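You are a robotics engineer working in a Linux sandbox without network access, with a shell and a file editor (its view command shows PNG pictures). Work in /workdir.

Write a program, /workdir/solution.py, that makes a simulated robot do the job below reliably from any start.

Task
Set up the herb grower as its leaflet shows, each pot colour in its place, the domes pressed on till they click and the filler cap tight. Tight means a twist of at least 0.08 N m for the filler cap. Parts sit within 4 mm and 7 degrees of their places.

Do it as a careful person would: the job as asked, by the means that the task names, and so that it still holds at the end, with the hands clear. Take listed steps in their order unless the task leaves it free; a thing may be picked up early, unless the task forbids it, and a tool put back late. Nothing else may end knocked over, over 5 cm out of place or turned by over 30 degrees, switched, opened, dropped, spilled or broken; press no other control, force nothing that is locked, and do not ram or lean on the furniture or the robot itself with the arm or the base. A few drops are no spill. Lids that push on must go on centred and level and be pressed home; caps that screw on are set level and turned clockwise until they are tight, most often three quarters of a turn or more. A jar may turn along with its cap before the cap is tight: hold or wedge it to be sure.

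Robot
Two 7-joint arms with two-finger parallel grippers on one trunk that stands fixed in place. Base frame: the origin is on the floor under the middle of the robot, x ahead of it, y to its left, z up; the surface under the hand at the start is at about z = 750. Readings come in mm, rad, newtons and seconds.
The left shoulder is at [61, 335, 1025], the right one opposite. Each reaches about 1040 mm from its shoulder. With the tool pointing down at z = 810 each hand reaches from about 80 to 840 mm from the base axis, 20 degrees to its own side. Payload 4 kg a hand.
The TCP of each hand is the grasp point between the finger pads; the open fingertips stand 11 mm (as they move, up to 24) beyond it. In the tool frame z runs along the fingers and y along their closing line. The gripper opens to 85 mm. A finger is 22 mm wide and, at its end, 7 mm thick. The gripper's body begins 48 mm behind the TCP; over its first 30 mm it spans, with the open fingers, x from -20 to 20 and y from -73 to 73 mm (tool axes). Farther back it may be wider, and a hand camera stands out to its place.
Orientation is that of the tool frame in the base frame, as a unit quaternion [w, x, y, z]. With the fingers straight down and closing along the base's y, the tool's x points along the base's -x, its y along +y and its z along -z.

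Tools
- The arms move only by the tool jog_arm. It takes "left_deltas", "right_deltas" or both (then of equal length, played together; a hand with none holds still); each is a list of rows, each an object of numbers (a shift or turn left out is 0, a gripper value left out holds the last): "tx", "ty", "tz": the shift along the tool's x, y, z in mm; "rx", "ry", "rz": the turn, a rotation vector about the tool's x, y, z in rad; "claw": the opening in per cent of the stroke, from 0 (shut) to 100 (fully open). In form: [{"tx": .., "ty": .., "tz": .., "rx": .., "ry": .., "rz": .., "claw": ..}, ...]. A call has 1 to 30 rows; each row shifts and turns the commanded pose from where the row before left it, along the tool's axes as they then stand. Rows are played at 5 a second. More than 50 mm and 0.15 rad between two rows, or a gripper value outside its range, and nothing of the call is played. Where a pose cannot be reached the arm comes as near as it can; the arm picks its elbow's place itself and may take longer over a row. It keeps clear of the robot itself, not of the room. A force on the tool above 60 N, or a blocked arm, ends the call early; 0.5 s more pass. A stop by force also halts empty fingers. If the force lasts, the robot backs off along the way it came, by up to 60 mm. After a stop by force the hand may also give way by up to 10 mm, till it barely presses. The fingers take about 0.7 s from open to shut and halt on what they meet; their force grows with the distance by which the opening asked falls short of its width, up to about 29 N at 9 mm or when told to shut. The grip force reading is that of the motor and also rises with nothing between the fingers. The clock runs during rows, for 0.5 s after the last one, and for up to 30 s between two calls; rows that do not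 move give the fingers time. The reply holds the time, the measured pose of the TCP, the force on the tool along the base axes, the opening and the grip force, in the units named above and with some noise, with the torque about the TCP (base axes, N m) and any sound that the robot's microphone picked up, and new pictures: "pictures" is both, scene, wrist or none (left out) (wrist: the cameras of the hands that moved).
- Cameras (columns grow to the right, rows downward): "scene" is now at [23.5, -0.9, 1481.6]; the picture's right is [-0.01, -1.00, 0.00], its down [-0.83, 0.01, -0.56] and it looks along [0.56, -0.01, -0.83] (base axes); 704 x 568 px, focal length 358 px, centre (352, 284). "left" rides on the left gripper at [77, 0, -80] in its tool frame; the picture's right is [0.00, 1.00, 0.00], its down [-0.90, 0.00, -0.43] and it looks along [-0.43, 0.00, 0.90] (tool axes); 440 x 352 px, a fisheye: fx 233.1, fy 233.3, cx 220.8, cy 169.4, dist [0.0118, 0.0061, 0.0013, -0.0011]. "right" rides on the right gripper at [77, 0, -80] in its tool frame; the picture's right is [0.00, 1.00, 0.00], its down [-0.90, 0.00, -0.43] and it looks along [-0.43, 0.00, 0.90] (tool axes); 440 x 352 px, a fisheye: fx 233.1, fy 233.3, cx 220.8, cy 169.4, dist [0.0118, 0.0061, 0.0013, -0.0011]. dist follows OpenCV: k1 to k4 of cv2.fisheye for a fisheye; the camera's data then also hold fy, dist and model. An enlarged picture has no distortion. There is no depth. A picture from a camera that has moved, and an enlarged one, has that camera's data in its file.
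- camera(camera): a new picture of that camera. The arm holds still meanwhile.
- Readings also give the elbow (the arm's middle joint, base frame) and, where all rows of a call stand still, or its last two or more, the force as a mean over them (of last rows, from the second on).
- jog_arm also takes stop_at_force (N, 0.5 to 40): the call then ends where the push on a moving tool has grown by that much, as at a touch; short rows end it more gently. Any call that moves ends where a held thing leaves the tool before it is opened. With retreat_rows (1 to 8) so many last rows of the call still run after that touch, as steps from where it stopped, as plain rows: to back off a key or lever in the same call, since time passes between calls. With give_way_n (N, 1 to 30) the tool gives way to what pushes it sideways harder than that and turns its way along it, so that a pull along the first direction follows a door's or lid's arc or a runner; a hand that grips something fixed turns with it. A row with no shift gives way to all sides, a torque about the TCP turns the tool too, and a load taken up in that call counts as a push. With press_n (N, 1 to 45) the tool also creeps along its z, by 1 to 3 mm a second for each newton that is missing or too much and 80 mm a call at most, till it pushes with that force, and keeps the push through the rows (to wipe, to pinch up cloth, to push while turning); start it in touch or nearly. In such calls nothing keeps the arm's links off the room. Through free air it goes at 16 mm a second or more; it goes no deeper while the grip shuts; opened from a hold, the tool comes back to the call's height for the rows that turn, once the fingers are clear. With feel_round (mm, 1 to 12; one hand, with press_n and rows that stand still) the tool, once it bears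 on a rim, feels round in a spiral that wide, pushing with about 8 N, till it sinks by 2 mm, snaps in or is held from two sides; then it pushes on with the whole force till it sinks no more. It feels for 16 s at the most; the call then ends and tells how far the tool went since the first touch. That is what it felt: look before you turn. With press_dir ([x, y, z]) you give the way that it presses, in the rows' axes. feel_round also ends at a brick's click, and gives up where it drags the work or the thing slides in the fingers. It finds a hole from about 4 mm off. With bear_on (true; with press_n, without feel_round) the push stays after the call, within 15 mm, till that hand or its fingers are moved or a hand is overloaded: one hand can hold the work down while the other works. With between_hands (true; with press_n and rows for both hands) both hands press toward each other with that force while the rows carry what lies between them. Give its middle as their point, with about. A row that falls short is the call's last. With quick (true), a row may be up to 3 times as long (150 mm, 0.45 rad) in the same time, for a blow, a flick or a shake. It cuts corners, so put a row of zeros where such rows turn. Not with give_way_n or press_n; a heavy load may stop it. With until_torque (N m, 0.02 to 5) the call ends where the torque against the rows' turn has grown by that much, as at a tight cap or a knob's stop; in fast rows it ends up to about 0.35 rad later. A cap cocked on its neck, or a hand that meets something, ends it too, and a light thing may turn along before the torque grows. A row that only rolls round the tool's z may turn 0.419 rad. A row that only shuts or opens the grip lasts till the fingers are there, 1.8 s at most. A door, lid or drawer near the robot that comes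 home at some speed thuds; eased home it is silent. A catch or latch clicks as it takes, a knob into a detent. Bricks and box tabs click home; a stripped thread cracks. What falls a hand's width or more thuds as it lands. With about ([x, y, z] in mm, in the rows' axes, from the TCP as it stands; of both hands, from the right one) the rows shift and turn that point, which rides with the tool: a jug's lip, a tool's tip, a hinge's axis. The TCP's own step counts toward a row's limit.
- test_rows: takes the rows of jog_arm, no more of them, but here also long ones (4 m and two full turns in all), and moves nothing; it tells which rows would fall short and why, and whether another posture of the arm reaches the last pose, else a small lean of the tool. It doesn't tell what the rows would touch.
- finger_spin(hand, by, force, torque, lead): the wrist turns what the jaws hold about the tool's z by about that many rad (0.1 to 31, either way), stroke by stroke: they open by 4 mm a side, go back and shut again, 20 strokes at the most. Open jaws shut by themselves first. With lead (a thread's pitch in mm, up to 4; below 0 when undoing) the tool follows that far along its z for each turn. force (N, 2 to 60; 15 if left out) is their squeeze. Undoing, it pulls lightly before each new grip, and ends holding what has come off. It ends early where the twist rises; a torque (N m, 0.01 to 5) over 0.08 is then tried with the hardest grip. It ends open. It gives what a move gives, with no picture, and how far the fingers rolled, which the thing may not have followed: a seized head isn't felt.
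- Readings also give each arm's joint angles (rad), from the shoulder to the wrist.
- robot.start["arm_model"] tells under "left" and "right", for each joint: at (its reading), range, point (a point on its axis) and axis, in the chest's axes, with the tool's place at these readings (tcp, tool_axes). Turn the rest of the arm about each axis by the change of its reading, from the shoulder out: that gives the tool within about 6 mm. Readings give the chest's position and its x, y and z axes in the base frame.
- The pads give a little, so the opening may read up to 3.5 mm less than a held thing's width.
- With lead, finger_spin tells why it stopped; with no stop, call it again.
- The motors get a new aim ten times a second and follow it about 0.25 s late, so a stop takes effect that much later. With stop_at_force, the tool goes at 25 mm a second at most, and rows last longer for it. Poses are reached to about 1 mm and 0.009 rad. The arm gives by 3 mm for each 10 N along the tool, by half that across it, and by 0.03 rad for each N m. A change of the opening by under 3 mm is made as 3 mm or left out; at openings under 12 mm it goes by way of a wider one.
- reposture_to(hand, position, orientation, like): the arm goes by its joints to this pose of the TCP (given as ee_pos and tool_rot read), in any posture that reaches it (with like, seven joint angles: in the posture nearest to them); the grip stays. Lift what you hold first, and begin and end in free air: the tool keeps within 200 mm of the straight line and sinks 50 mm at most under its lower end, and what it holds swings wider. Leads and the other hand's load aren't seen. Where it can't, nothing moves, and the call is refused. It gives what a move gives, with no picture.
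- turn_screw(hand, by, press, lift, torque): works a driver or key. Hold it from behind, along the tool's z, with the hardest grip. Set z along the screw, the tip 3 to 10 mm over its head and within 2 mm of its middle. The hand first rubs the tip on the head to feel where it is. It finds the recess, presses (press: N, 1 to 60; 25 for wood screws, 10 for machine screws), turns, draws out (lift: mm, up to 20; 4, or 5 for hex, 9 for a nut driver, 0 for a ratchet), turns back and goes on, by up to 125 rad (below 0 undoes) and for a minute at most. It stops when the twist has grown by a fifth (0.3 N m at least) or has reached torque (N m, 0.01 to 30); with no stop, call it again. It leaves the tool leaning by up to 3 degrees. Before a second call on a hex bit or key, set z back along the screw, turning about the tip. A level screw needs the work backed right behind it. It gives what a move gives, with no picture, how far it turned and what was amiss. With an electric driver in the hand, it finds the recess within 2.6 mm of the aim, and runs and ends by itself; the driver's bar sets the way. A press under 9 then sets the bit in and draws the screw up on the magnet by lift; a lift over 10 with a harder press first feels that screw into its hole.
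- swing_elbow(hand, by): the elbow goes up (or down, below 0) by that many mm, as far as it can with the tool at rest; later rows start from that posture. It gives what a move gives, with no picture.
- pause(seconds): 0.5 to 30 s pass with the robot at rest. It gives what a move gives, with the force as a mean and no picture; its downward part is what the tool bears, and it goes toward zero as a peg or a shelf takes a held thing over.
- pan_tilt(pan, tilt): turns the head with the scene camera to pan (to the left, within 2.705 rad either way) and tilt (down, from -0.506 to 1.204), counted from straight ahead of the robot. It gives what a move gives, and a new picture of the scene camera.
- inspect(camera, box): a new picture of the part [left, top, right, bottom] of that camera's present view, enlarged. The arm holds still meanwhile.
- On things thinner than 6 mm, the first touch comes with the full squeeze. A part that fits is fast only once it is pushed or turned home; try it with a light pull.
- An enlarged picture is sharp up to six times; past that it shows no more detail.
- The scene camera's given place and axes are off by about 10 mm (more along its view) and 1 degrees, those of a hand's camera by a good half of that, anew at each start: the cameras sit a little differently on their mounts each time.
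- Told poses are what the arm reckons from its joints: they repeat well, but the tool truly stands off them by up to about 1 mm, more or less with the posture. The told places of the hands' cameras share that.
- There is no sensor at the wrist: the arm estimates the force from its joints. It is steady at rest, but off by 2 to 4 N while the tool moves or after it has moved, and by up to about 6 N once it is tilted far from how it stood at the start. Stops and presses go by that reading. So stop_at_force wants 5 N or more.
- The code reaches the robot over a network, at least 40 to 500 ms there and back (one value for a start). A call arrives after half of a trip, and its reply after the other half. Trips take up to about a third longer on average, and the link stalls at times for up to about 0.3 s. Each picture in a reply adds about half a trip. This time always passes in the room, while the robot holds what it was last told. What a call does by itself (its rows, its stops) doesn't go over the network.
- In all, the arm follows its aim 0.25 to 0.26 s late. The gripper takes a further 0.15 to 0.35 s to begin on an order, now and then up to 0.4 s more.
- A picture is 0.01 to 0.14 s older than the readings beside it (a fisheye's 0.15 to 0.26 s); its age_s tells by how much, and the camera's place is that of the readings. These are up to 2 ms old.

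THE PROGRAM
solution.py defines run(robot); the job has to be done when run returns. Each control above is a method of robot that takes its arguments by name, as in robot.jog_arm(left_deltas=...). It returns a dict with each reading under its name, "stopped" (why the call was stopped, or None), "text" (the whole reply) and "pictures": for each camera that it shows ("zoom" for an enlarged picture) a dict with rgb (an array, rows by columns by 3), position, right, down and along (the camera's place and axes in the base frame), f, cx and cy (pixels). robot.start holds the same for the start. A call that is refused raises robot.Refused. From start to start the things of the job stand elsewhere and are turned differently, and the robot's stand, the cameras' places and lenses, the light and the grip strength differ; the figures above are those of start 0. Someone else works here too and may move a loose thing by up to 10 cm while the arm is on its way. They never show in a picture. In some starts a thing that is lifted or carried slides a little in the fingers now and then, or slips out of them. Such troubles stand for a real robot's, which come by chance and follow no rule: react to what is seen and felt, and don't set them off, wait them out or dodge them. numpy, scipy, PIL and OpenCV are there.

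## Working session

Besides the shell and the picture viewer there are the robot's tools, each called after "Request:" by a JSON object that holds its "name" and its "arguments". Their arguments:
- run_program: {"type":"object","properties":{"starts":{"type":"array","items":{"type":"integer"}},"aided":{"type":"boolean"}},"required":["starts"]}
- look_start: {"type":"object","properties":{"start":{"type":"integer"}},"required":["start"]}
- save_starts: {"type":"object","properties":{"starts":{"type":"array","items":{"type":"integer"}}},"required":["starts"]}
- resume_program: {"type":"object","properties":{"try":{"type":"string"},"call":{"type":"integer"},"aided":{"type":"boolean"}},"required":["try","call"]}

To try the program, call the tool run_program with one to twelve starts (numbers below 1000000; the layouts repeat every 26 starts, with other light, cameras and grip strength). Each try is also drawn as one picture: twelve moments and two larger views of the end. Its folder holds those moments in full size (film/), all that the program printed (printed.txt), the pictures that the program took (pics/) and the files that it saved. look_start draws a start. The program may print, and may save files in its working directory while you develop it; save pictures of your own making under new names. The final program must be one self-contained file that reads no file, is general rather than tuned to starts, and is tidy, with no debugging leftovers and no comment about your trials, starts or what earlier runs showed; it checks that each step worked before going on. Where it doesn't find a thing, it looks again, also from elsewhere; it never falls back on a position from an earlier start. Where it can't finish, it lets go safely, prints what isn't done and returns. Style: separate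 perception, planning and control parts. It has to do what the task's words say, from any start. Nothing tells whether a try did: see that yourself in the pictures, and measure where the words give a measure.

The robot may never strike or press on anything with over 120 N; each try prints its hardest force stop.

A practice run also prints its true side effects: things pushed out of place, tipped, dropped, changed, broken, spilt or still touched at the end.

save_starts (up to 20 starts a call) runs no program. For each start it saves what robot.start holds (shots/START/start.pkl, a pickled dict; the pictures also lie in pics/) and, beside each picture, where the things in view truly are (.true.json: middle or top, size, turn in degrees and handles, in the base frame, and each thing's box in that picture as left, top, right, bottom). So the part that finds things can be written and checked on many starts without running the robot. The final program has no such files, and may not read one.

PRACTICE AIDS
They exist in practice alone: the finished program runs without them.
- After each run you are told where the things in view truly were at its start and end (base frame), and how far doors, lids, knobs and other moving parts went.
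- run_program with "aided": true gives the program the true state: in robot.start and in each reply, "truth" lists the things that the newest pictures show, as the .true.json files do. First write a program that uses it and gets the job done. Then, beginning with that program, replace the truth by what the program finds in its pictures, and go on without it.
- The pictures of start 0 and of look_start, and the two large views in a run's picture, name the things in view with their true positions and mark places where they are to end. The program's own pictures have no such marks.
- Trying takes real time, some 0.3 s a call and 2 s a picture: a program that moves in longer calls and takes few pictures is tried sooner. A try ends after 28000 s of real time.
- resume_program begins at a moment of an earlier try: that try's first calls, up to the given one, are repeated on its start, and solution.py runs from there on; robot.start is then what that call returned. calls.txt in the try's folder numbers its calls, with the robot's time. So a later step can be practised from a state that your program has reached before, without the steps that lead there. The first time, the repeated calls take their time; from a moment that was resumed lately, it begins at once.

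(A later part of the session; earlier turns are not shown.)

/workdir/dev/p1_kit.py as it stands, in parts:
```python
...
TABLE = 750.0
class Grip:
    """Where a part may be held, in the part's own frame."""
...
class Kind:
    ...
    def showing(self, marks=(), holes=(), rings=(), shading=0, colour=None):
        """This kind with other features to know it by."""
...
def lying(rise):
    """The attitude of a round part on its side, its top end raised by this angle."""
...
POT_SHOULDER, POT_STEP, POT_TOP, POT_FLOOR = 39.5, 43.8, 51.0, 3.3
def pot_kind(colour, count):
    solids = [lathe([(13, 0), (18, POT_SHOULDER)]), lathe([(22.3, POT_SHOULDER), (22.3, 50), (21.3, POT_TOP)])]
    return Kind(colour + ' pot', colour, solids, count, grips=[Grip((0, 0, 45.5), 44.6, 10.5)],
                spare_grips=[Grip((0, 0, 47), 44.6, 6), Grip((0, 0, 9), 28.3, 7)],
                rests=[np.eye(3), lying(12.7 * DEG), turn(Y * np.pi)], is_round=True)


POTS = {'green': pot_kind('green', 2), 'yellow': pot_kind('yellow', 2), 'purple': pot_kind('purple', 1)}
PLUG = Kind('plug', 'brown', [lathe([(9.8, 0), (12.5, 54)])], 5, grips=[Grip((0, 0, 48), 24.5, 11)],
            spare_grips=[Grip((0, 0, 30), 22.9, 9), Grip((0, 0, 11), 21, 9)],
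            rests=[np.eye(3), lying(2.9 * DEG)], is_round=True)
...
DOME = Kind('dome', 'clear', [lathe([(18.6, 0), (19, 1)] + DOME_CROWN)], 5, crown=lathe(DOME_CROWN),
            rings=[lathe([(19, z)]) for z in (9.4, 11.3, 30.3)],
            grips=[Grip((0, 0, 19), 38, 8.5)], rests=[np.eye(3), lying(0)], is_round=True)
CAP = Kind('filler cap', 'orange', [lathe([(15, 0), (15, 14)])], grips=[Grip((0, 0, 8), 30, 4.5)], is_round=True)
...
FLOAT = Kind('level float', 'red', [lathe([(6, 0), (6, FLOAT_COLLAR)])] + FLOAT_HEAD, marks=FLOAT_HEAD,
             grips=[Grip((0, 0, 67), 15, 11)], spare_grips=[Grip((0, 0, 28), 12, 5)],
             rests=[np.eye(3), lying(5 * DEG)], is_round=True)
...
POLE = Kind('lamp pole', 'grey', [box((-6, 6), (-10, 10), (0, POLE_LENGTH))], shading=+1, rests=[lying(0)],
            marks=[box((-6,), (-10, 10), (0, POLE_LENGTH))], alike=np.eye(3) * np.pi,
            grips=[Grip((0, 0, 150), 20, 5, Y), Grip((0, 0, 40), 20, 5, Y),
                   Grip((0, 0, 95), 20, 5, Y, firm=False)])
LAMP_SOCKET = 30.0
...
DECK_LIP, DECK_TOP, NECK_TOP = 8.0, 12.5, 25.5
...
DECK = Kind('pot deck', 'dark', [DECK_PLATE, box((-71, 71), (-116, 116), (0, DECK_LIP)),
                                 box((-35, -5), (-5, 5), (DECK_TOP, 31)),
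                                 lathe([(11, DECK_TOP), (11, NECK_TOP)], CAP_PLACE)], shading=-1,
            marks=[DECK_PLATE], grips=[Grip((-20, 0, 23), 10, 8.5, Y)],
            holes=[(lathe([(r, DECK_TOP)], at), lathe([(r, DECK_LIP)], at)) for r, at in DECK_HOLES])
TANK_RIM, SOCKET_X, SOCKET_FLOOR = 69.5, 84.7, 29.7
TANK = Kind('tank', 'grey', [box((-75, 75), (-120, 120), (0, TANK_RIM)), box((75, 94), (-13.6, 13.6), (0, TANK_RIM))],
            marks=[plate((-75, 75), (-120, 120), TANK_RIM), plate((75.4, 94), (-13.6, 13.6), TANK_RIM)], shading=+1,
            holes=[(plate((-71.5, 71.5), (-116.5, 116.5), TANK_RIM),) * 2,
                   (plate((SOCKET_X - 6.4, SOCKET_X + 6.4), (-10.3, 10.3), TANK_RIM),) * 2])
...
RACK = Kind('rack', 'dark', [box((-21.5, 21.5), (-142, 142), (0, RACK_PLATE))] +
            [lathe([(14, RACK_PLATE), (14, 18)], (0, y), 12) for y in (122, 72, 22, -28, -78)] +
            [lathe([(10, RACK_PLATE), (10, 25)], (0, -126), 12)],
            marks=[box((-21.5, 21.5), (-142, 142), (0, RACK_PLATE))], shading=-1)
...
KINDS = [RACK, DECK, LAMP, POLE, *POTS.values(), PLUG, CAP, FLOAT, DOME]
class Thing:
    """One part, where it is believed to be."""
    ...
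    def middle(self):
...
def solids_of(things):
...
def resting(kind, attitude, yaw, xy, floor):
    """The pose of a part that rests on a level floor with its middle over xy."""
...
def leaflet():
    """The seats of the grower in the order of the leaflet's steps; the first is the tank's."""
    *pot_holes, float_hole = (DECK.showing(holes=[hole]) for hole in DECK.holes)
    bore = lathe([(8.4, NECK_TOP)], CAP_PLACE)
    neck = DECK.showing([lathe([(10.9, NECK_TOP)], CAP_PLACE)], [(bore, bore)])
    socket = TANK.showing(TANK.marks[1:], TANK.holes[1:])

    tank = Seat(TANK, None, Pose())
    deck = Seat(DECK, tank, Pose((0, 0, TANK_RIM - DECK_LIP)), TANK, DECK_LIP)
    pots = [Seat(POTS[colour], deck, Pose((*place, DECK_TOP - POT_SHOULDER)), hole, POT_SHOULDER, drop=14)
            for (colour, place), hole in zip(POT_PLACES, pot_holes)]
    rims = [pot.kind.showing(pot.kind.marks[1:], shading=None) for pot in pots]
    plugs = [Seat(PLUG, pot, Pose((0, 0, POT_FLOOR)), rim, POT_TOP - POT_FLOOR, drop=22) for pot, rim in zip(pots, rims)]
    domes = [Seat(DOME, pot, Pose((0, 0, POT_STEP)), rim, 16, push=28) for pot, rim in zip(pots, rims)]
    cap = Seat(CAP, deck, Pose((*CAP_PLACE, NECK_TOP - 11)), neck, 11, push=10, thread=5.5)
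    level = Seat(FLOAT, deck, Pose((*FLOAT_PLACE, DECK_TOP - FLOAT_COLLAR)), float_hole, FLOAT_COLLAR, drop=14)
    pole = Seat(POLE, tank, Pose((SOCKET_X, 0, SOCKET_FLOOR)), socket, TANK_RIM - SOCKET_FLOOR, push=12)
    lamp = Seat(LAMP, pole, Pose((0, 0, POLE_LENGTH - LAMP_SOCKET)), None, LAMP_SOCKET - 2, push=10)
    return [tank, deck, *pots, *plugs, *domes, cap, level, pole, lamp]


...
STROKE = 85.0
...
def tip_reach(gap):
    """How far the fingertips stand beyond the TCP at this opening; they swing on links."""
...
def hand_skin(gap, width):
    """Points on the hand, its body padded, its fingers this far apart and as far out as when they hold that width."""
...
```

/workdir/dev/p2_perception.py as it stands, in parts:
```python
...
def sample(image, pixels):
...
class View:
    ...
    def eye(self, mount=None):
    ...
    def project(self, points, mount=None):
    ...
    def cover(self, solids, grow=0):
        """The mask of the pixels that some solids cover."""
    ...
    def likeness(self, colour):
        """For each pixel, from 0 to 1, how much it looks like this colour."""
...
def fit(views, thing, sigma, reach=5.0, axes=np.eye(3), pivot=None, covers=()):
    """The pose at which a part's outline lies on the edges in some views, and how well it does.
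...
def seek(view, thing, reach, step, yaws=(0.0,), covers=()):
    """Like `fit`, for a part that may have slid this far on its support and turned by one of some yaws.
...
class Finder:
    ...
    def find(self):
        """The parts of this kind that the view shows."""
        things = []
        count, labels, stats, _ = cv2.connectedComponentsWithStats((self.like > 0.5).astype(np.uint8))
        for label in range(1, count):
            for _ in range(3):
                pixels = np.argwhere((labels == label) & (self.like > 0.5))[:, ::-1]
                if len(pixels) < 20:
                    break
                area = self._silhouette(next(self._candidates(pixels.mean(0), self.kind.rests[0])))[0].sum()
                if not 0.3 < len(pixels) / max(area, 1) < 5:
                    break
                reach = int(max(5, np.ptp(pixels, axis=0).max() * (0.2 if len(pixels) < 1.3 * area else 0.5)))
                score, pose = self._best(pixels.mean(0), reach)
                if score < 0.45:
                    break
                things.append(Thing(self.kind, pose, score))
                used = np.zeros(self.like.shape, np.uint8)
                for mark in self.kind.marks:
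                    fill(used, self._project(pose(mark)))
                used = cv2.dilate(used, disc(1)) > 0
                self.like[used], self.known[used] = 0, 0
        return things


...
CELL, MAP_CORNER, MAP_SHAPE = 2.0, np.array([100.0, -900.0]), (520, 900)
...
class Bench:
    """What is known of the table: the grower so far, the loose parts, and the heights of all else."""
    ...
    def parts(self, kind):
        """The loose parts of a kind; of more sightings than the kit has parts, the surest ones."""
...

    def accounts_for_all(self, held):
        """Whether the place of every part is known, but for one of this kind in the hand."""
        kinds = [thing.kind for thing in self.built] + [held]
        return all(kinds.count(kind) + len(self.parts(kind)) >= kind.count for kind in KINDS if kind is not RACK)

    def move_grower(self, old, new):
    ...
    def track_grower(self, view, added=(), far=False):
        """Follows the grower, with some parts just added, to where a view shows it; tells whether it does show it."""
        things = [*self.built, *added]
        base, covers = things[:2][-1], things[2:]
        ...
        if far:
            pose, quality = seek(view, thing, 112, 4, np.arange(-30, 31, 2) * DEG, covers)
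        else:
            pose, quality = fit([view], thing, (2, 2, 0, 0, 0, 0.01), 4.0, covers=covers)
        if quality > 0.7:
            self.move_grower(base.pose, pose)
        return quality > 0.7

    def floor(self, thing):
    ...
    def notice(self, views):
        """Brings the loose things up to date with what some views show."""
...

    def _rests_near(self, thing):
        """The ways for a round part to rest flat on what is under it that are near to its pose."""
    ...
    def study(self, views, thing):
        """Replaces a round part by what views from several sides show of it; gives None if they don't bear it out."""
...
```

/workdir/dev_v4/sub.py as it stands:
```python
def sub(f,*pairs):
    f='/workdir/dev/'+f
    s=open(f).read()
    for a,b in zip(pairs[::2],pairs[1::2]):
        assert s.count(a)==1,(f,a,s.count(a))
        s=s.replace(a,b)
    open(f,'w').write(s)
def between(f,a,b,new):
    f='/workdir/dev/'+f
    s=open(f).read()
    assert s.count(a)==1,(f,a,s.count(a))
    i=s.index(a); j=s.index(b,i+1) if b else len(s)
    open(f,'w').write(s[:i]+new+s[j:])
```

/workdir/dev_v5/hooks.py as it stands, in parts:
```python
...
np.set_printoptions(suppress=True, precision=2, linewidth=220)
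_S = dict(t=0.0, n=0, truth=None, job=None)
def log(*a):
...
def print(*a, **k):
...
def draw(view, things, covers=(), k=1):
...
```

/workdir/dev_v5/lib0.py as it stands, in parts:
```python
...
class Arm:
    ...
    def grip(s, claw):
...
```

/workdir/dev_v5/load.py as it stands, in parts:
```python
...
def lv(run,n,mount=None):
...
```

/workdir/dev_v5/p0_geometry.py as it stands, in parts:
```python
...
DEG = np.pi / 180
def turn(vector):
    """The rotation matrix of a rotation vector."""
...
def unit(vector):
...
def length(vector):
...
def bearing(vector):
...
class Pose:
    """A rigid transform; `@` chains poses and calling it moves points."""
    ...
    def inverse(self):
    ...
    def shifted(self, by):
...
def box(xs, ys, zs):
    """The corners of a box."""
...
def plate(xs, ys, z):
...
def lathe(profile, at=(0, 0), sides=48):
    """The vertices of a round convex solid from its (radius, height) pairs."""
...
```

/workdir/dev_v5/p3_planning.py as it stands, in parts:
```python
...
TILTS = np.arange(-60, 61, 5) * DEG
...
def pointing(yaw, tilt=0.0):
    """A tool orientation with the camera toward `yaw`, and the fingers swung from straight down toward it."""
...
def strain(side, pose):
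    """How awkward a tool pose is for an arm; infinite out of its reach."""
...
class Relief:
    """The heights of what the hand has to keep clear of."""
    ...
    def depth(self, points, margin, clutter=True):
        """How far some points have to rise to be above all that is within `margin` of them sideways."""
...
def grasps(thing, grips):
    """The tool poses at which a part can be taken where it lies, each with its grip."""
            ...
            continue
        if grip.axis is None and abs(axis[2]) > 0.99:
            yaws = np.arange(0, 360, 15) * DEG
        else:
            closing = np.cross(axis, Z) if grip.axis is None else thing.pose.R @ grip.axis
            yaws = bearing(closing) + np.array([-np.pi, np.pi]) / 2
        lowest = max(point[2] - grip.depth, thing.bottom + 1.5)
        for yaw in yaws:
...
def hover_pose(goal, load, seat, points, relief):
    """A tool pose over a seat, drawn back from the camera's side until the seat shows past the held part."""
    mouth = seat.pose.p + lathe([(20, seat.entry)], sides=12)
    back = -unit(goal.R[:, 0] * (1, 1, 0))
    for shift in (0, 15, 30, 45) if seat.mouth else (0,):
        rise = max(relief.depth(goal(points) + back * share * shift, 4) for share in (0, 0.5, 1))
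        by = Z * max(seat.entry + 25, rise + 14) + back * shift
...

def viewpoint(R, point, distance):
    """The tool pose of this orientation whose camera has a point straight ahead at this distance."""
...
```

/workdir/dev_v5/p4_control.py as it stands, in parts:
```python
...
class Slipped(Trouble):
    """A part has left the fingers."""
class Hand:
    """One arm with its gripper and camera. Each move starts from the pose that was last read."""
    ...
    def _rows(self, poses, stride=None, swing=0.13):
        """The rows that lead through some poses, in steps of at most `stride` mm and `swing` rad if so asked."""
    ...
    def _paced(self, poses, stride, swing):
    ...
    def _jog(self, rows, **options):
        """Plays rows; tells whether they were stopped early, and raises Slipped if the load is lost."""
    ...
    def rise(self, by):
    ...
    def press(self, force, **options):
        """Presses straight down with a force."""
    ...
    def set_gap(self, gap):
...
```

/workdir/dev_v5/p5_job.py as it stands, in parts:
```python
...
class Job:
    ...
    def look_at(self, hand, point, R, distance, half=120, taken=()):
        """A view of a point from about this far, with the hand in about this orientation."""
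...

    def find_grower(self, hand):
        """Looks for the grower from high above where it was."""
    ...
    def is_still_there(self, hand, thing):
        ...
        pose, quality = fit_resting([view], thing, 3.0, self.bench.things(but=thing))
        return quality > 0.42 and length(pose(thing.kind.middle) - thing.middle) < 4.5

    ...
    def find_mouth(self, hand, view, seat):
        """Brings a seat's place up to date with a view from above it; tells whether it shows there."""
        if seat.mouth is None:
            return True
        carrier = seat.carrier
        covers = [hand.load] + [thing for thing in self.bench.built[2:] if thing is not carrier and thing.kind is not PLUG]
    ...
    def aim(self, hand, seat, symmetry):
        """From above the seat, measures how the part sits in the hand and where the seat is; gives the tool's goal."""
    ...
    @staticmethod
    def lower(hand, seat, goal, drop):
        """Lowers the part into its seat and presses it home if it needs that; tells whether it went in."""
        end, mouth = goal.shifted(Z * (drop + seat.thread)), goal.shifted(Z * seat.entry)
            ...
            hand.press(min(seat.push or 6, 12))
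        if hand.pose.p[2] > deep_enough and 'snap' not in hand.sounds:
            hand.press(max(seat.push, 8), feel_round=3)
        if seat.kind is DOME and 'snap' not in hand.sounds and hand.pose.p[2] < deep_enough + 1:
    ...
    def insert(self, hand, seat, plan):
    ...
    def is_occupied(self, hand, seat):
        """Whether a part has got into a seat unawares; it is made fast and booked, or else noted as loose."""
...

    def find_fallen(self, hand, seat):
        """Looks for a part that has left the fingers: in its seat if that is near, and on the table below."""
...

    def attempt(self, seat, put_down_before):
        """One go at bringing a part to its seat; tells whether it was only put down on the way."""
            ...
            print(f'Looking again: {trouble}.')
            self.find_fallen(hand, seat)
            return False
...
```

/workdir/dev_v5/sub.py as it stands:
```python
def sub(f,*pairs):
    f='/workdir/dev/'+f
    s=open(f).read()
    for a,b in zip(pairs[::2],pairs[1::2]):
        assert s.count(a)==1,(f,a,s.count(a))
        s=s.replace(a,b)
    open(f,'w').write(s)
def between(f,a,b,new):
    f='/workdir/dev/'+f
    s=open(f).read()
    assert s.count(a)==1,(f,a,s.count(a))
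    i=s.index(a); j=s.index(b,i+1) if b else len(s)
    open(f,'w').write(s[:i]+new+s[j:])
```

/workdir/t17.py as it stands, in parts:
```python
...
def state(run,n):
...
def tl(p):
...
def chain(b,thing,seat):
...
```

```bash
cd /workdir; cat > tmp/e.py <<'E'
import sys; sys.path.insert(0,'dev')
from sub import *
sub('p1_kit.py',
"spare_grips=[Grip((0, 0, 47), 44.6, 6), Grip((0, 0, 9), 28.3, 7)],",
"spare_grips=[Grip((0, 0, 47), 44.6, 6), Grip((0, 0, 9), 28.3, 7), Grip((0, 0, 25.5), POT_TOP, 17, Z)],",
"spare_grips=[Grip((0, 0, 30), 22.9, 9), Grip((0, 0, 11), 21, 9)],",
"spare_grips=[Grip((0, 0, 30), 22.9, 9), Grip((0, 0, 11), 21, 9), Grip((0, 0, 27), 54, 9, Z)],",
"""            grips=[Grip((0, 0, 19), 38, 8.5)], rests=[np.eye(3), lying(0)], is_round=True)""",
"""            grips=[Grip((0, 0, 19), 38, 8.5)], spare_grips=[Grip((0, 0, 18.5), 37, 17, Z)],
            rests=[np.eye(3), lying(0)], is_round=True)""",
"spare_grips=[Grip((0, 0, 28), 12, 5)],", "spare_grips=[Grip((0, 0, 28), 12, 5), Grip((0, 0, 40), 80, 8, Z)],",
"    socket = TANK.showing(TANK.marks[1:], TANK.holes[1:])\n",
"""    socket = TANK.showing([DECK.seated.marks[0] + Z * (TANK_RIM - DECK_LIP), TANK.marks[1]], TANK.holes[1:])
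    pole_top = POLE.showing(POLE.seated.marks[1:])
""",
"POLE_LENGTH - LAMP_SOCKET)), None, LAMP_SOCKET - 2", "POLE_LENGTH - LAMP_SOCKET)), pole_top, LAMP_SOCKET - 2")
sub('p3_planning.py',
"""        if grip.axis is None and abs(axis[2]) > 0.99:
            yaws = np.arange(0, 360, 15) * DEG
        else:
            closing = np.cross(axis, Z) if grip.axis is None else thing.pose.R @ grip.axis
            yaws = bearing(closing) + np.array([-np.pi, np.pi]) / 2
""",
"""        if grip.axis is None and abs(axis[2]) > 0.99:
            yaws = np.arange(0, 360, 15) * DEG
        else:
            closing = np.cross(axis, Z) if grip.axis is None else thing.pose.R @ grip.axis
            yaws = bearing(closing) + np.array([-np.pi, np.pi]) / 2 if abs(closing[2]) < 0.4 else ()
""",
"""    mouth = seat.pose.p + lathe([(20, seat.entry)], sides=12)
    back = -unit(goal.R[:, 0] * (1, 1, 0))
    for shift in (0, 15, 30, 45) if seat.mouth else (0,):
""",
"""    width = np.ptp(np.vstack(seat.mouth.marks + [upper for upper, _ in seat.mouth.holes]), axis=0).max()
    mouth = seat.pose.p + lathe([(min(20, width / 2), seat.entry)], sides=12)
    back = -unit(goal.R[:, 0] * (1, 1, 0))
    for shift in (0, 15, 30, 45):
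""",
"""def viewpoint(R""",
'''def offsets(goal, radius):
    """Level shifts of this length all round a goal, first those along the line of sight, which is judged worst."""
    ahead = radius * unit(goal.R[:, 0] * (1, 1, 0))
    angles = np.linspace(0, np.pi, int(np.ceil(1.7 * radius)), endpoint=False)
    return [sign * turn(Z * angle) @ ahead for angle in angles for sign in (-1, 1)] or [ahead]


def viewpoint(R''')
sub('p2_perception.py',
"""        if far:
            pose, quality = seek(view, thing, 112, 4, np.arange(-30, 31, 2) * DEG, covers)
        else:
            pose, quality = fit([view], thing, (2, 2, 0, 0, 0, 0.01), 4.0, covers=covers)
""",
"""        pose, quality = fit([view], thing, (2, 2, 0, 0, 0, 0.01), 4.0, covers=covers)
        if quality <= 0.7 or far:
            reach, step = (112, 4) if far else (24, 2)
            pose, quality = seek(view, thing, reach, step, np.arange(-15, 16) * step * DEG / 2, covers)
""")
sub('p5_job.py',
"return quality > 0.42 and length(", "return quality > (0.42 if thing.kind.is_round else 0.33) and length(",
"""        if seat.mouth is None:
            return True
""", "",
"""    def lower(hand, seat, goal, drop):
""", """    def lower(hand, seat, goal, drop, feel_round):
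""",
"""        if hand.pose.p[2] > deep_enough and 'snap' not in hand.sounds:
            hand.press(max""", """        if feel_round and hand.pose.p[2] > deep_enough and 'snap' not in hand.sounds:
            hand.press(max""",
"""        for _ in range(3):
            if self.lower(hand, seat, self.aim(hand, seat, plan.symmetry), plan.drop):
                return
""", '''        """Brings the part into its seat; where it meets the rim, it is tried again farther and farther round about."""
        for radius in (0, 0, 1.5, 3):
            goal = self.aim(hand, seat, plan.symmetry)
            if any(self.lower(hand, seat, goal.shifted(offset), plan.drop, seat.kind.is_round and not radius)
                   for offset in offsets(goal, radius)):
                return
''')
E
python3 tmp/e.py; cat > t35.py <<'E'
exec(open('t17.py').read().split("if __name__")[0])
b,S,seat=state('019_start29',261); chain(b,b.parts(PLUG)[0],seat)
g=Pose((0,0,0),pointing(0,.3))
for r in (0,1.5,3): print(np.array(offsets(g,r))[:,:2].tolist().__len__(), np.array(offsets(g,r))[:4,:2].ravel())
v=lv('019_start31',408); B=Bench(v.built[0]); B.built=v.built
S=leaflet()
for s,t in zip(S,v.built): s.part=t
seat=S[len(v.built)]; t0=time.time(); print(seat.kind.name,B.track_grower(v,[Thing(seat.kind,seat.pose)]),time.time()-t0, B.built[1].middle, np.degrees(bearing(B.built[1].pose.R[:,0])),[t for t in v.truth if t['name']=='pot deck'])
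E
python3 t35.py
```

```text
NONE 0.2s
1 [0. 0.]
6 [-1.5   0.    1.5   0.   -0.75 -1.3   0.75  1.3 ]
12 [-3.   0.   3.   0.  -2.6 -1.5  2.6  1.5]
filler cap True 0.2350621223449707 [570.65 -90.02 826.99] -3.3399601743925635 [{'name': 'pot deck', 'centre': [571.0, -90.0, 827.0], 'size': [240.0, 150.0, 31.0], 'yaw': -93.0, 'tilt': 0, 'foot_top_z': [812.0, 843.0]}]
```

```bash
cd /workdir; cat > t35.py <<'E'
exec(open('t17.py').read().split("if __name__")[0])
b,S,seat=state('019_start29',261); t=b.parts(PLUG)[0]
print(b.tank.pose.inverse()(t.middle), b.tank.pose.R.T@t.pose.R[:,2])
R=Relief(b)
for g,tool in grasps(t,PLUG.spare_grips[-1:]):
    P=tool(hand_skin(66,54))
    cells=np.clip(np.round((P[:, :2] - MAP_CORNER) / CELL).astype(int), 0, np.array(MAP_SHAPE) - 1)
    R.depth(P,2,False); d=R._grown[2,False][cells[:,0],cells[:,1]]-P[:,2]
    print(tl(tool),'%.1f'%d.max(),b.tank.pose.inverse()(P[d.argmax()]).round(),tool.inverse()(P[d.argmax()]).round(),'%.1f %.1f'%(strain(1,tool),strain(-1,tool)))
E
python3 t35.py | head -52; python3 ovm.py 019_start29 264 267 271
```

```text
[  48.37 -138.13   11.09] [-0.97  0.24  0.05]
[ 616.  -170.6  771.7] yaw 76 tilt -60 116.0 [ 55. -15. -42.] [111. -24. -65.] 0.6 inf
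[ 615.8 -171.1  772.7] yaw 76 tilt -55 116.6 [ 56. -11. -31.] [111. -24. -65.] 0.6 inf
[ 615.7 -171.6  773.5] yaw 76 tilt -50 105.4 [ 57.  -7. -20.] [111. -24. -65.] 0.7 inf
[ 615.6 -172.2  774.1] yaw 76 tilt -45 94.0 [57. -5. -8.] [111. -24. -65.] 0.8 inf
[ 615.4 -172.8  774.6] yaw 76 tilt -40 82.6 [58. -3.  3.] [111. -24. -65.] 0.9 2.0
[ 615.2 -173.5  774.9] yaw 76 tilt -35 71.1 [58. -2. 14.] [111. -24. -65.] 1.1 1.3
[ 615.1 -174.2  775. ] yaw 76 tilt -30 65.2 [  14. -121.    9.] [ 11. -38.  12.] 1.4 0.5
[ 614.9 -174.9  775. ] yaw 76 tilt -25 65.8 [  18. -122.    8.] [ 11. -33.  13.] 1.7 0.2
[ 614.7 -175.7  774.7] yaw 76 tilt -20 71.9 [  11. -122.    2.] [ 11. -40.  20.] 2.0 0.2
[ 614.5 -176.5  774.3] yaw 76 tilt -15 71.9 [  12. -121.    2.] [ 11. -40.  20.] inf 0.1
[ 614.2 -177.3  773.8] yaw 76 tilt -10 71.9 [  12. -120.    2.] [ 11. -40.  20.] inf 0.1
[ 614.  -178.2  773.1] yaw 76 tilt -5 71.9 [  12. -119.    2.] [ 11. -40.  20.] inf 0.1
[ 613.8 -179.   772.2] yaw 76 tilt 0 71.9 [  12. -118.    2.] [ 11. -40.  20.] inf 0.1
[ 613.6 -179.9  773.1] yaw 76 tilt 5 70.4 [  13. -122.    4.] [  6. -38.  20.] inf 0.1
[ 613.4 -180.7  773.8] yaw 76 tilt 10 68.9 [  13. -121.    5.] [  6. -38.  20.] inf 0.1
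[ 613.2 -181.5  774.3] yaw 76 tilt 15 67.5 [  13. -121.    7.] [  6. -38.  20.] inf 0.1
[ 613.  -182.4  774.7] yaw 76 tilt 20 66.9 [  13. -122.    7.] [  4. -38.  20.] inf 0.1
[ 612.8 -183.1  775. ] yaw 76 tilt 25 65.7 [  13. -121.    8.] [  4. -38.  20.] inf 0.1
[ 612.6 -183.9  775. ] yaw 76 tilt 30 64.6 [  13. -121.    9.] [  4. -38.  20.] inf 0.2
[ 612.4 -184.6  774.9] yaw 76 tilt 35 63.5 [  13. -120.   11.] [  4. -38.  20.] inf 0.2
[ 612.2 -185.3  774.6] yaw 76 tilt 40 63.1 [  18. -122.   11.] [  3. -33.  20.] inf 0.2
[ 612.1 -185.9  774.1] yaw 76 tilt 45 62.2 [  19. -121.   12.] [  3. -33.  20.] inf 0.2
[ 611.9 -186.5  773.5] yaw 76 tilt 50 64.4 [  13. -122.   10.] [ -1. -38.  20.] inf 0.2
[ 611.8 -187.   772.7] yaw 76 tilt 55 65.1 [   1. -251.   15.] [-71. -18. -88.] inf 0.2
[ 611.7 -187.4  771.7] yaw 76 tilt 60 75.8 [   1. -250.    4.] [-71. -18. -88.] inf 0.3
[ 611.7 -187.4  771.7] yaw -104 tilt -60 121.9 [   2. -251.  -42.] [111.  18. -65.] inf 0.1
[ 611.8 -187.   772.7] yaw -104 tilt -55 111.0 [   0. -255.  -31.] [111.  18. -65.] inf 0.1
[ 611.9 -186.5  773.5] yaw -104 tilt -50 99.8 [  11. -262.  -20.] [111.   6. -65.] inf 0.1
[ 612.1 -185.9  774.1] yaw -104 tilt -45 88.4 [  10. -264.   -8.] [111.   6. -65.] inf 0.1
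[ 612.2 -185.3  774.6] yaw -104 tilt -40 77.0 [  10. -266.    3.] [111.   6. -65.] inf 0.1
[ 612.4 -184.6  774.9] yaw -104 tilt -35 65.6 [  10. -267.   14.] [111.   6. -65.] inf 0.1
[ 612.6 -183.9  775. ] yaw -104 tilt -30 64.6 [  17. -122.    9.] [-4. 35. 20.] inf 0.2
[ 612.8 -183.1  775. ] yaw -104 tilt -25 65.7 [  13. -121.    8.] [-4. 38. 20.] inf 0.2
[ 613.  -182.4  774.7] yaw -104 tilt -20 66.9 [  13. -122.    7.] [-4. 38. 20.] inf 0.2
[ 613.2 -181.5  774.3] yaw -104 tilt -15 67.5 [  17. -121.    7.] [-6. 35. 20.] inf 0.2
[ 613.4 -180.7  773.8] yaw -104 tilt -10 68.9 [  17. -122.    5.] [-6. 35. 20.] inf 0.2
[ 613.6 -179.9  773.1] yaw -104 tilt -5 70.2 [  13. -120.    4.] [-9. 38. 20.] inf 0.2
[ 613.8 -179.   772.2] yaw -104 tilt 0 71.9 [  19. -119.    2.] [-11.  33.  20.] inf 0.2
[ 614.  -178.2  773.1] yaw -104 tilt 5 71.9 [  19. -120.    2.] [-11.  33.  20.] inf 0.2
[ 614.2 -177.3  773.8] yaw -104 tilt 10 71.9 [  19. -121.    2.] [-11.  33.  20.] inf 0.3
[ 614.5 -176.5  774.3] yaw -104 tilt 15 71.9 [  17. -122.    2.] [-11.  34.  20.] inf 0.3
[ 614.7 -175.7  774.7] yaw -104 tilt 20 71.9 [  11. -122.    2.] [-11.  40.  20.] 1.9 0.4
[ 614.9 -174.9  775. ] yaw -104 tilt 25 67.2 [  10. -122.    7.] [-10.  41.  16.] 1.6 0.4
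[ 615.1 -174.2  775. ] yaw -104 tilt 30 65.2 [  17. -122.    9.] [-11.  34.  12.] 1.3 0.7
[ 615.2 -173.5  774.9] yaw -104 tilt 35 65.6 [  13. -121.    8.] [-11.  38.  12.] 1.1 1.5
[ 615.4 -172.8  774.6] yaw -104 tilt 40 66.0 [  13. -122.    8.] [-11.  38.  12.] 0.9 2.2
[ 615.6 -172.2  774.1] yaw -104 tilt 45 64.6 [  17. -122.    9.] [-11.  34.  10.] 0.8 inf
[ 615.7 -171.6  773.5] yaw -104 tilt 50 65.8 [ 75. -42.   8.] [-71.  -3. -61.] 0.7 inf
[ 615.8 -171.1  772.7] yaw -104 tilt 55 74.6 [ 75. -43.  -1.] [-71.  -3. -61.] 0.7 inf
[ 616.  -170.6  771.7] yaw -104 tilt 60 83.4 [ 75. -45.  -9.] [-71.  -3. -61.] 0.7 inf
```

View /workdir/tmp/a.png

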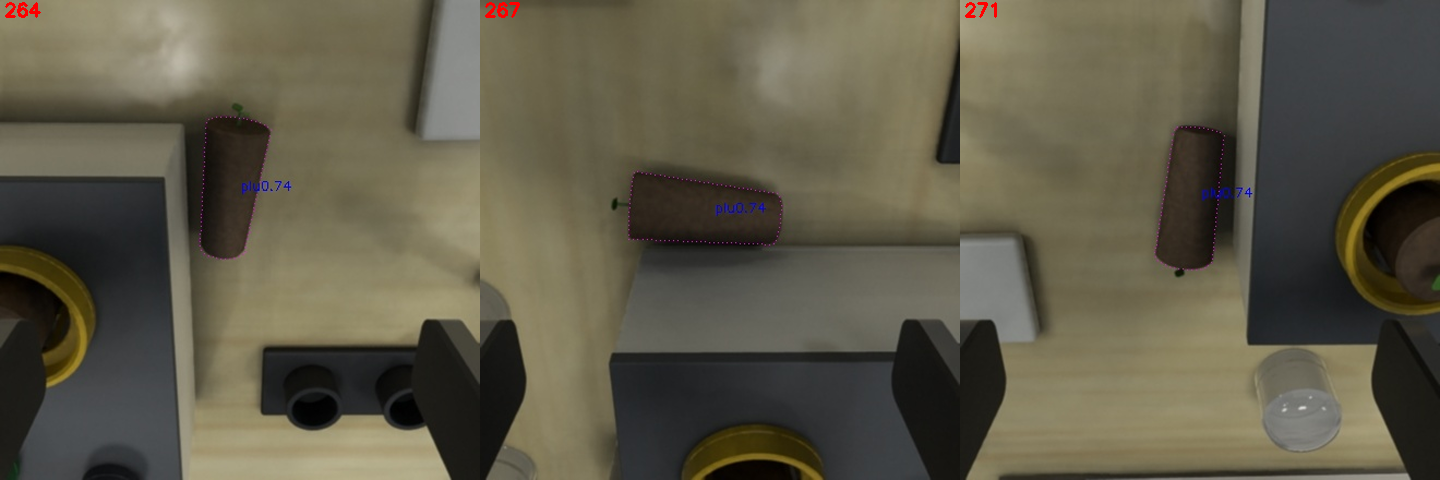

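```bash
cd /workdir; cat > tmp/e.py <<'E'
import sys; sys.path.insert(0,'dev')
from sub import *
between('p3_planning.py','def grasps(thing, grips):','def sight_cost','''def stances(thing, grip):
    """The yaws of the tool that suit a grip, each with the point that the fingers then go to."""
    point, axis = thing.pose(grip.point), thing.pose.R[:, 2]
    if grip.axis is None and abs(axis[2]) > 0.99:
        return [(yaw, point) for yaw in np.arange(0, 360, 15) * DEG]
    closing = np.cross(axis, Z) if grip.axis is None else thing.pose.R @ grip.axis
    if abs(closing[2]) > 0.4:
        return []
    play = plate((-10 * DEG, 0, 10 * DEG), (-6, 0, 6), 0) if grip.axis is Z else np.zeros((1, 3))
    return [(bearing(closing) + quarter + askew, point + aside * unit(np.cross(closing, Z)))
            for quarter in (-np.pi / 2, np.pi / 2) for askew, aside, _ in play]


def grasps(thing, grips):
    """The tool poses at which a part can be taken where it lies, each with its grip."""
    for grip in grips:
        height = thing.pose(grip.point)[2]
        lowest = max(height - grip.depth, thing.bottom + 1.5)
        for yaw, point in stances(thing, grip) if height > thing.middle[2] - 13 else ():
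            for tilt in TILTS:
                R = pointing(yaw, tilt)
                tip = point + 10 * R[:, 2]
                tip[2] = lowest + 11 * abs(np.sin(tilt))
                yield grip, Pose(tip - tip_reach(grip.width) * R[:, 2], R)


''')
E
python3 tmp/e.py; cat > t35.py <<'E'
exec(open('t17.py').read().split("if __name__")[0])
b,S,seat=state('019_start29',261); chain(b,b.parts(PLUG)[0],seat)
for kind in (PLUG,DOME,FLOAT,POTS['green']):
  for yaw in (0,10,25):
    b,S,seat=state('019_start29',261); b.loose.remove(b.parts(PLUG)[0])
    seat=[s for s in S if s.kind is kind][-1]
    if kind is not PLUG: b.built=b.built[:7 if kind is DOME else 2]; 
    for s in S[2:7]: s.part=s.part or Thing(s.kind,s.pose)
    p=resting(kind,kind.rests[1],np.radians(yaw),(30,-160),0); P=p(kind.points); p=p.shifted(Y*(-121-P[:,1].max()))
    t=Thing(kind,b.tank.pose@p); b.loose.append(t); print(kind.name,yaw); chain(b,t,seat)
E
python3 t35.py
```

```text
  1.0s cost 1.4 side -1 grip [ 0.  0. 27.] gap 80 pick [ 612.1 -187.4  774.3] yaw 86 tilt 15 -> STOP [ 415.2 -161.3  776.1] yaw 10 tilt 0 tilt 87
  0.3s cost 3.3 side -1 grip [ 0.  0. 48.] gap 50 pick [ 420.  -132.9  777.7] yaw 90 tilt -30 -> seat [533.7 -95.8 843.6] yaw 90 tilt 57 tilt 0
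plug 0
  0.8s cost 1.5 side -1 grip [ 0.  0. 27.] gap 80 pick [ 595.4 -183.   774.4] yaw 90 tilt 15 -> STOP [ 424.9 -160.9  776.1] yaw 179 tilt 0 tilt 87
  0.3s cost 3.3 side -1 grip [ 0.  0. 48.] gap 50 pick [ 420.  -132.9  777.7] yaw 90 tilt -30 -> seat [533.7 -95.8 843.6] yaw 90 tilt 57 tilt 0
plug 10
  10.7s cost 1.5 side -1 grip [ 0.  0. 27.] gap 80 pick [ 596.5 -187.4  774.4] yaw 90 tilt 15 -> STOP [ 424.8 -161.3  776.1] yaw 170 tilt 0 tilt 87
  0.3s cost 3.3 side -1 grip [ 0.  0. 48.] gap 50 pick [ 420.  -132.9  777.7] yaw 90 tilt -30 -> seat [533.7 -95.8 843.6] yaw 90 tilt 57 tilt 0
plug 25
  1.2s cost 3.3 side -1 grip [ 0.  0. 27.] gap 80 pick [ 598.2 -190.9  773.1] yaw 105 tilt 5 -> STOP [ 426.9 -201.   773.1] yaw 170 tilt 5 tilt 87
  0.3s cost 3.2 side -1 grip [ 0.  0. 48.] gap 50 pick [ 420.  -172.9  777.7] yaw 90 tilt -30 -> seat [533.7 -95.8 843.6] yaw 90 tilt 57 tilt 0
dome 0
  1.8s cost 1.3 side -1 grip [ 0.   0.  18.5] gap 63 pick [ 595.4 -188.   775.7] yaw -90 tilt -5 -> STOP [ 427.1 -200.8  775.7] yaw -0 tilt -5 tilt 90
  0.3s cost 6.0 side 1 grip [ 0.  0. 19.] gap 64 pick [ 420.  -194.   785.6] yaw -90 tilt 30 -> seat [521.9 -92.4 853.7] yaw -135 tilt -60 tilt 0
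dome 10
  1.7s cost 1.2 side -1 grip [ 0.   0.  18.5] gap 63 pick [ 596.5 -188.6  774.8] yaw 90 tilt 0 -> STOP [ 426.  -200.8  774.8] yaw 170 tilt -0 tilt 90
  0.3s cost 6.0 side 1 grip [ 0.  0. 19.] gap 64 pick [ 420.  -194.   785.6] yaw -90 tilt 30 -> seat [521.9 -92.4 853.7] yaw -135 tilt -60 tilt 0
dome 25
  1.6s cost 1.6 side -1 grip [ 0.   0.  18.5] gap 63 pick [ 598.8 -193.   776.9] yaw 105 tilt 15 -> STOP [ 413.1 -200.2  779. ] yaw -10 tilt 0 tilt 90
  0.2s cost 4.3 side -1 grip [ 0.  0. 19.] gap 64 pick [ 420.  -210.3  784.3] yaw 90 tilt 45 -> seat [537.6 -95.5 856.3] yaw -75 tilt -45 tilt 0
level float 0
NONE 0.3s
level float 10
NONE 0.2s
level float 25
NONE 0.2s
green pot 0
  1.5s cost 1.3 side -1 grip [ 0.   0.  25.5] gap 77 pick [ 595.4 -190.2  772.4] yaw 90 tilt 0 -> STOP [ 414.8 -197.8  772.3] yaw -30 tilt -0 tilt 77
  0.1s cost 3.4 side -1 grip [ 0.   0.  45.5] gap 71 pick [ 408.7 -220.3  786.4] yaw 60 tilt 15 -> seat [533.7 -93.  836. ] yaw -90 tilt -62 tilt 0
green pot 10
  1.9s cost 1.5 side -1 grip [ 0.   0.  25.5] gap 77 pick [ 596.8 -195.7  774. ] yaw 100 tilt 10 -> STOP [ 413.7 -200.4  775.7] yaw -3 tilt -5 tilt 77
  0.2s cost 3.0 side -1 grip [ 0.   0.  45.5] gap 71 pick [ 420.  -223.4  786.4] yaw 90 tilt 15 -> seat [533.7 -93.  836. ] yaw -90 tilt -62 tilt 0
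green pot 25
  1.6s cost 1.6 side -1 grip [ 0.   0.  25.5] gap 77 pick [ 597.9 -197.7  772.4] yaw -75 tilt 0 -> STOP [ 414.  -200.8  772.3] yaw 170 tilt -0 tilt 77
  0.2s cost 3.0 side -1 grip [ 0.   0.  45.5] gap 71 pick [ 420.  -223.4  786.4] yaw 90 tilt 15 -> seat [533.7 -93.  836. ] yaw -90 tilt -62 tilt 0
```

```bash
cd /workdir; cat > tmp/e.py <<'E'
import sys; sys.path.insert(0,'dev')
from sub import *
sub('p1_kit.py',"spare_grips=[Grip((0, 0, 28), 12, 5), Grip((0, 0, 40), 80, 8, Z)],","spare_grips=[Grip((0, 0, 28), 12, 5)],")
sub('p2_perception.py',
"""    def accounts_for_all(self, held):
        \"\"\"Whether the place of every part is known, but for one of this kind in the hand.\"\"\"
        kinds = [thing.kind for thing in self.built] + [held]
        return all(kinds.count(kind) + len(self.parts(kind)) >= kind.count for kind in KINDS if kind is not RACK)
""",
"""    def missing(self, kind):
        \"\"\"How many parts of a kind are neither mounted nor known to lie anywhere.\"\"\"
        return kind.count - len(self.parts(kind)) - sum(thing.kind is kind for thing in self.built)

    def accounts_for_all(self, held):
        \"\"\"Whether the place of every part is known, but for one of this kind in the hand.\"\"\"
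        return all(self.missing(kind) <= (kind is held) for kind in KINDS if kind is not RACK)
""",
"""    def _rests_near(self, thing):""",
'''    def spot_on_deck(self, views, kind):
        """A part, roughly placed, where views of the deck show its colour and no mounted part accounts for that."""
        places = self.built[1].pose(box(np.arange(-80, 81, 4), np.arange(-124, 125, 4), DECK_TOP + np.arange(0, 41, 5)))
        alike, votes = solids_of(thing for thing in self.built if thing.kind is kind), []
        for view in views:
            scale = view.scale(places.mean(0))
            like = view.likeness(kind.colour) * ~view.cover(alike, 3 * scale)
            votes.append(sample(cv2.GaussianBlur(like, (0, 0), 6 * scale), view.project(places)[None])[0])
        votes = np.mean(votes, axis=0)
        return Thing(kind, Pose(places[votes.argmax()] - kind.middle)) if votes.max() > 0.4 else None

    def _rests_near(self, thing):''')
between('p5_job.py','    def find_fallen(self, hand, seat):','    def attempt(','''    def find_fallen(self, hand, kind):
        """Looks for a part that has left the fingers: in the open seats near by, on the table, and on the deck."""
        place, R = hand.pose.p * (1, 1, 0) + Z * TABLE, hand.pose.R
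        hand.rise(40)
        seats = [seat for seat in self.seats if seat.kind is kind and not seat.part]
        if any(length((place - seat.pose.p)[:2]) < 60 + kind.size / 2 and self.is_occupied(hand, seat) for seat in seats):
            return
        self.bench.notice([self.look_at(hand, place, R, 330)])
        if kind.is_round and self.bench.missing(kind):
            self.search_deck(hand, kind)

''')
sub('p5_job.py',"self.find_fallen(hand, seat)","self.find_fallen(hand, seat.kind)",
"""    def find_grower(self, hand):""",
'''    def search_deck(self, hand, kind):
        """Looks at the deck from three sides for a round part that has fallen on it."""
        views = []
        for _ in range(3):
            views.append(self.look_at(hand, self.bench.built[1].middle, pointing(0, 20 * DEG), 280, 135, views))
            self.bench.track_grower(views[-1])
        thing = self.bench.spot_on_deck(views, kind)
        if thing:
            self.study(thing, hand=hand)

    def find_grower(self, hand):''')
E
python3 tmp/e.py; cat > dev/x_drop.py <<'E'

# ---- dev only: let go of some parts over the deck, to practise the recovery
_D = dict(todo=None)
_follow = Hand.follow
def _f(s, poses, gap=None):
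    J = _S['job']
    if J.bench and _D['todo'] is None:
        rng = _D['rng'] = np.random.default_rng(int(abs(s.robot.start['left_ee_pos'][0] * 10 + s.robot.start['right_ee_pos'][1] * 1000)) + SEED)
        mode = rng.integers(3)
        _D['todo'] = set([2 + rng.integers(5)] * int(mode == 0) + [7 + rng.integers(5)] * int(mode <= 1) + [12 + rng.integers(5), 17 + rng.integers(2)])
        log('DROPS', sorted(_D['todo']))
    index = next((i for i, seat in enumerate(J.seats) if not seat.part), None)
    if s.kind and _D['todo'] and index in _D['todo'] and len(poses) > 5 and length((poses[-1].p - J.seats[index].pose.p)[:2]) < 70:
        P = s._paced(poses, 22, .13)
        inside = [i for i, p in enumerate(P) if np.all(abs(J.bench.tank.pose.inverse()((p @ s.hold)(s.kind.middle))[:2]) < (85, 130))]
        if inside:
            _D['todo'].discard(index)
            i = max(3, _D['rng'].choice(inside[:max(1, len(inside) - 2)]))
            rows = s._rows(P[:i + 1]); rows[-2]['claw'] = 100 * (s.grip.width + 12) / STROKE
            name, s.kind = s.kind.name, None
            log('FORCED DROP of', name, 'at', J.bench.tank.pose.inverse()(P[i].p).round())
            s._jog(rows + [{'tz': 0.0}] * 3); s.set_gap(0)
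            raise Slipped(f'the {name} left the fingers')
    return _follow(s, poses, gap)
Hand.follow = _f
_spot = Bench.spot_on_deck
def _sp(s, views, kind):
    r = _spot(s, views, kind); log('    spot', [v.n for v in views], kind.name, r and r.middle.round(1), [(t['name'], t['centre'], t['tilt']) for t in views[-1].truth or [] if kind.name.split()[-1] in t['name'] and 'centre' in t and t['centre'][2] > 800])
    for v in views: cv2.imwrite('ov/%04d.jpg' % v.n, draw(v, [(r, (255, 0, 255))] if r else []))
    return r
Bench.spot_on_deck = _sp
SEED = 0
E
sed -i 's/^_S = dict(t=0.0/SEED = 0\n_S = dict(t=0.0/' dev/hooks.py; ./res.sh 019_start29 261
```

```text
2284 solution.py
```

Request:
{"name": "resume_program", "arguments": {"try": "019_start29", "call": 261, "aided": true}}

```text
start 29: the program ran to its end; ended at 1063 s after 373 calls; force stops 0; side effects: none; picture: runs/020_start29/film.png
truly, at the start (base frame, mm): pot deck middle [411.0, 230.0, 765.0], turned -163.0 degrees; green net pot middle [672.0, 195.0, 776.0], turned 30.0 degrees; seedling plug middle [431.0, -94.0, 777.0], turned -137.0 degrees; purple net pot middle [856.0, 189.0, 776.0], turned -1.0 degrees; seedling plug middle [563.0, -535.0, 777.0], turned 68.0 degrees; yellow net pot middle [728.0, 113.0, 776.0], turned -8.0 degrees; seedling plug middle [414.0, -294.0, 777.0], turned -72.0 degrees; yellow net pot middle [701.0, 423.0, 776.0], turned -79.0 degrees; seedling plug middle [359.0, -138.0, 777.0], turned 89.0 degrees; green net pot middle [849.0, 305.0, 776.0], turned -123.0 degrees; seedling plug middle [783.0, -479.0, 777.0], turned -80.0 degrees; level float middle [567.0, -301.0, 790.0], turned -76.0 degrees; lamp pole middle [500.0, 455.0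, 756.0], turned -71.0 degrees; grow lamp middle [697.0, -337.0, 766.0], turned -89.0 degrees; grow dome middle [723.0, -27.0, 768.0], turned 148.0 degrees; grow dome middle [407.0, -349.0, 768.0], turned -98.0 degrees
truly, at the end (base frame, mm): pot deck middle [567.0, -40.0, 827.0], turned -92.0 degrees; green net pot middle [602.0, 36.0, 810.0], turned 14.0 degrees; seedling plug middle [603.0, 36.0, 815.0], turned -132.0 degrees; purple net pot middle [601.0, -41.0, 810.0], turned -3.0 degrees; seedling plug middle [534.0, -77.0, 815.0], turned -47.0 degrees; yellow net pot middle [599.0, -115.0, 810.0], turned -39.0 degrees; seedling plug middle [600.0, -114.0, 815.0], turned -62.0 degrees; yellow net pot middle [536.0, 1.0, 810.0], turned -124.0 degrees; seedling plug middle [600.0, -41.0, 815.0], turned 80.0 degrees; green net pot middle [534.0, -78.0, 810.0], turned 162.0 degrees; seedling plug middle [535.0, -1.0, 815.0], turned -25.0 degrees; level float middle [525.0, 58.0, 815.0], turned -33.0 degrees; lamp pole middle [651.0, -42.0, 875.0], turned -92.0 degrees; grow lamp middle [599.0, -41.0, 956.0], turned -92.0 degrees; grow dome middle [601.0, -41.0, 847.0], turned 148.0 degrees; grow dome middle [534.0, -78.0, 847.0], turned -73.0 degrees
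432 The fingers missed the plug.
1063 The herb grower is set up.
```

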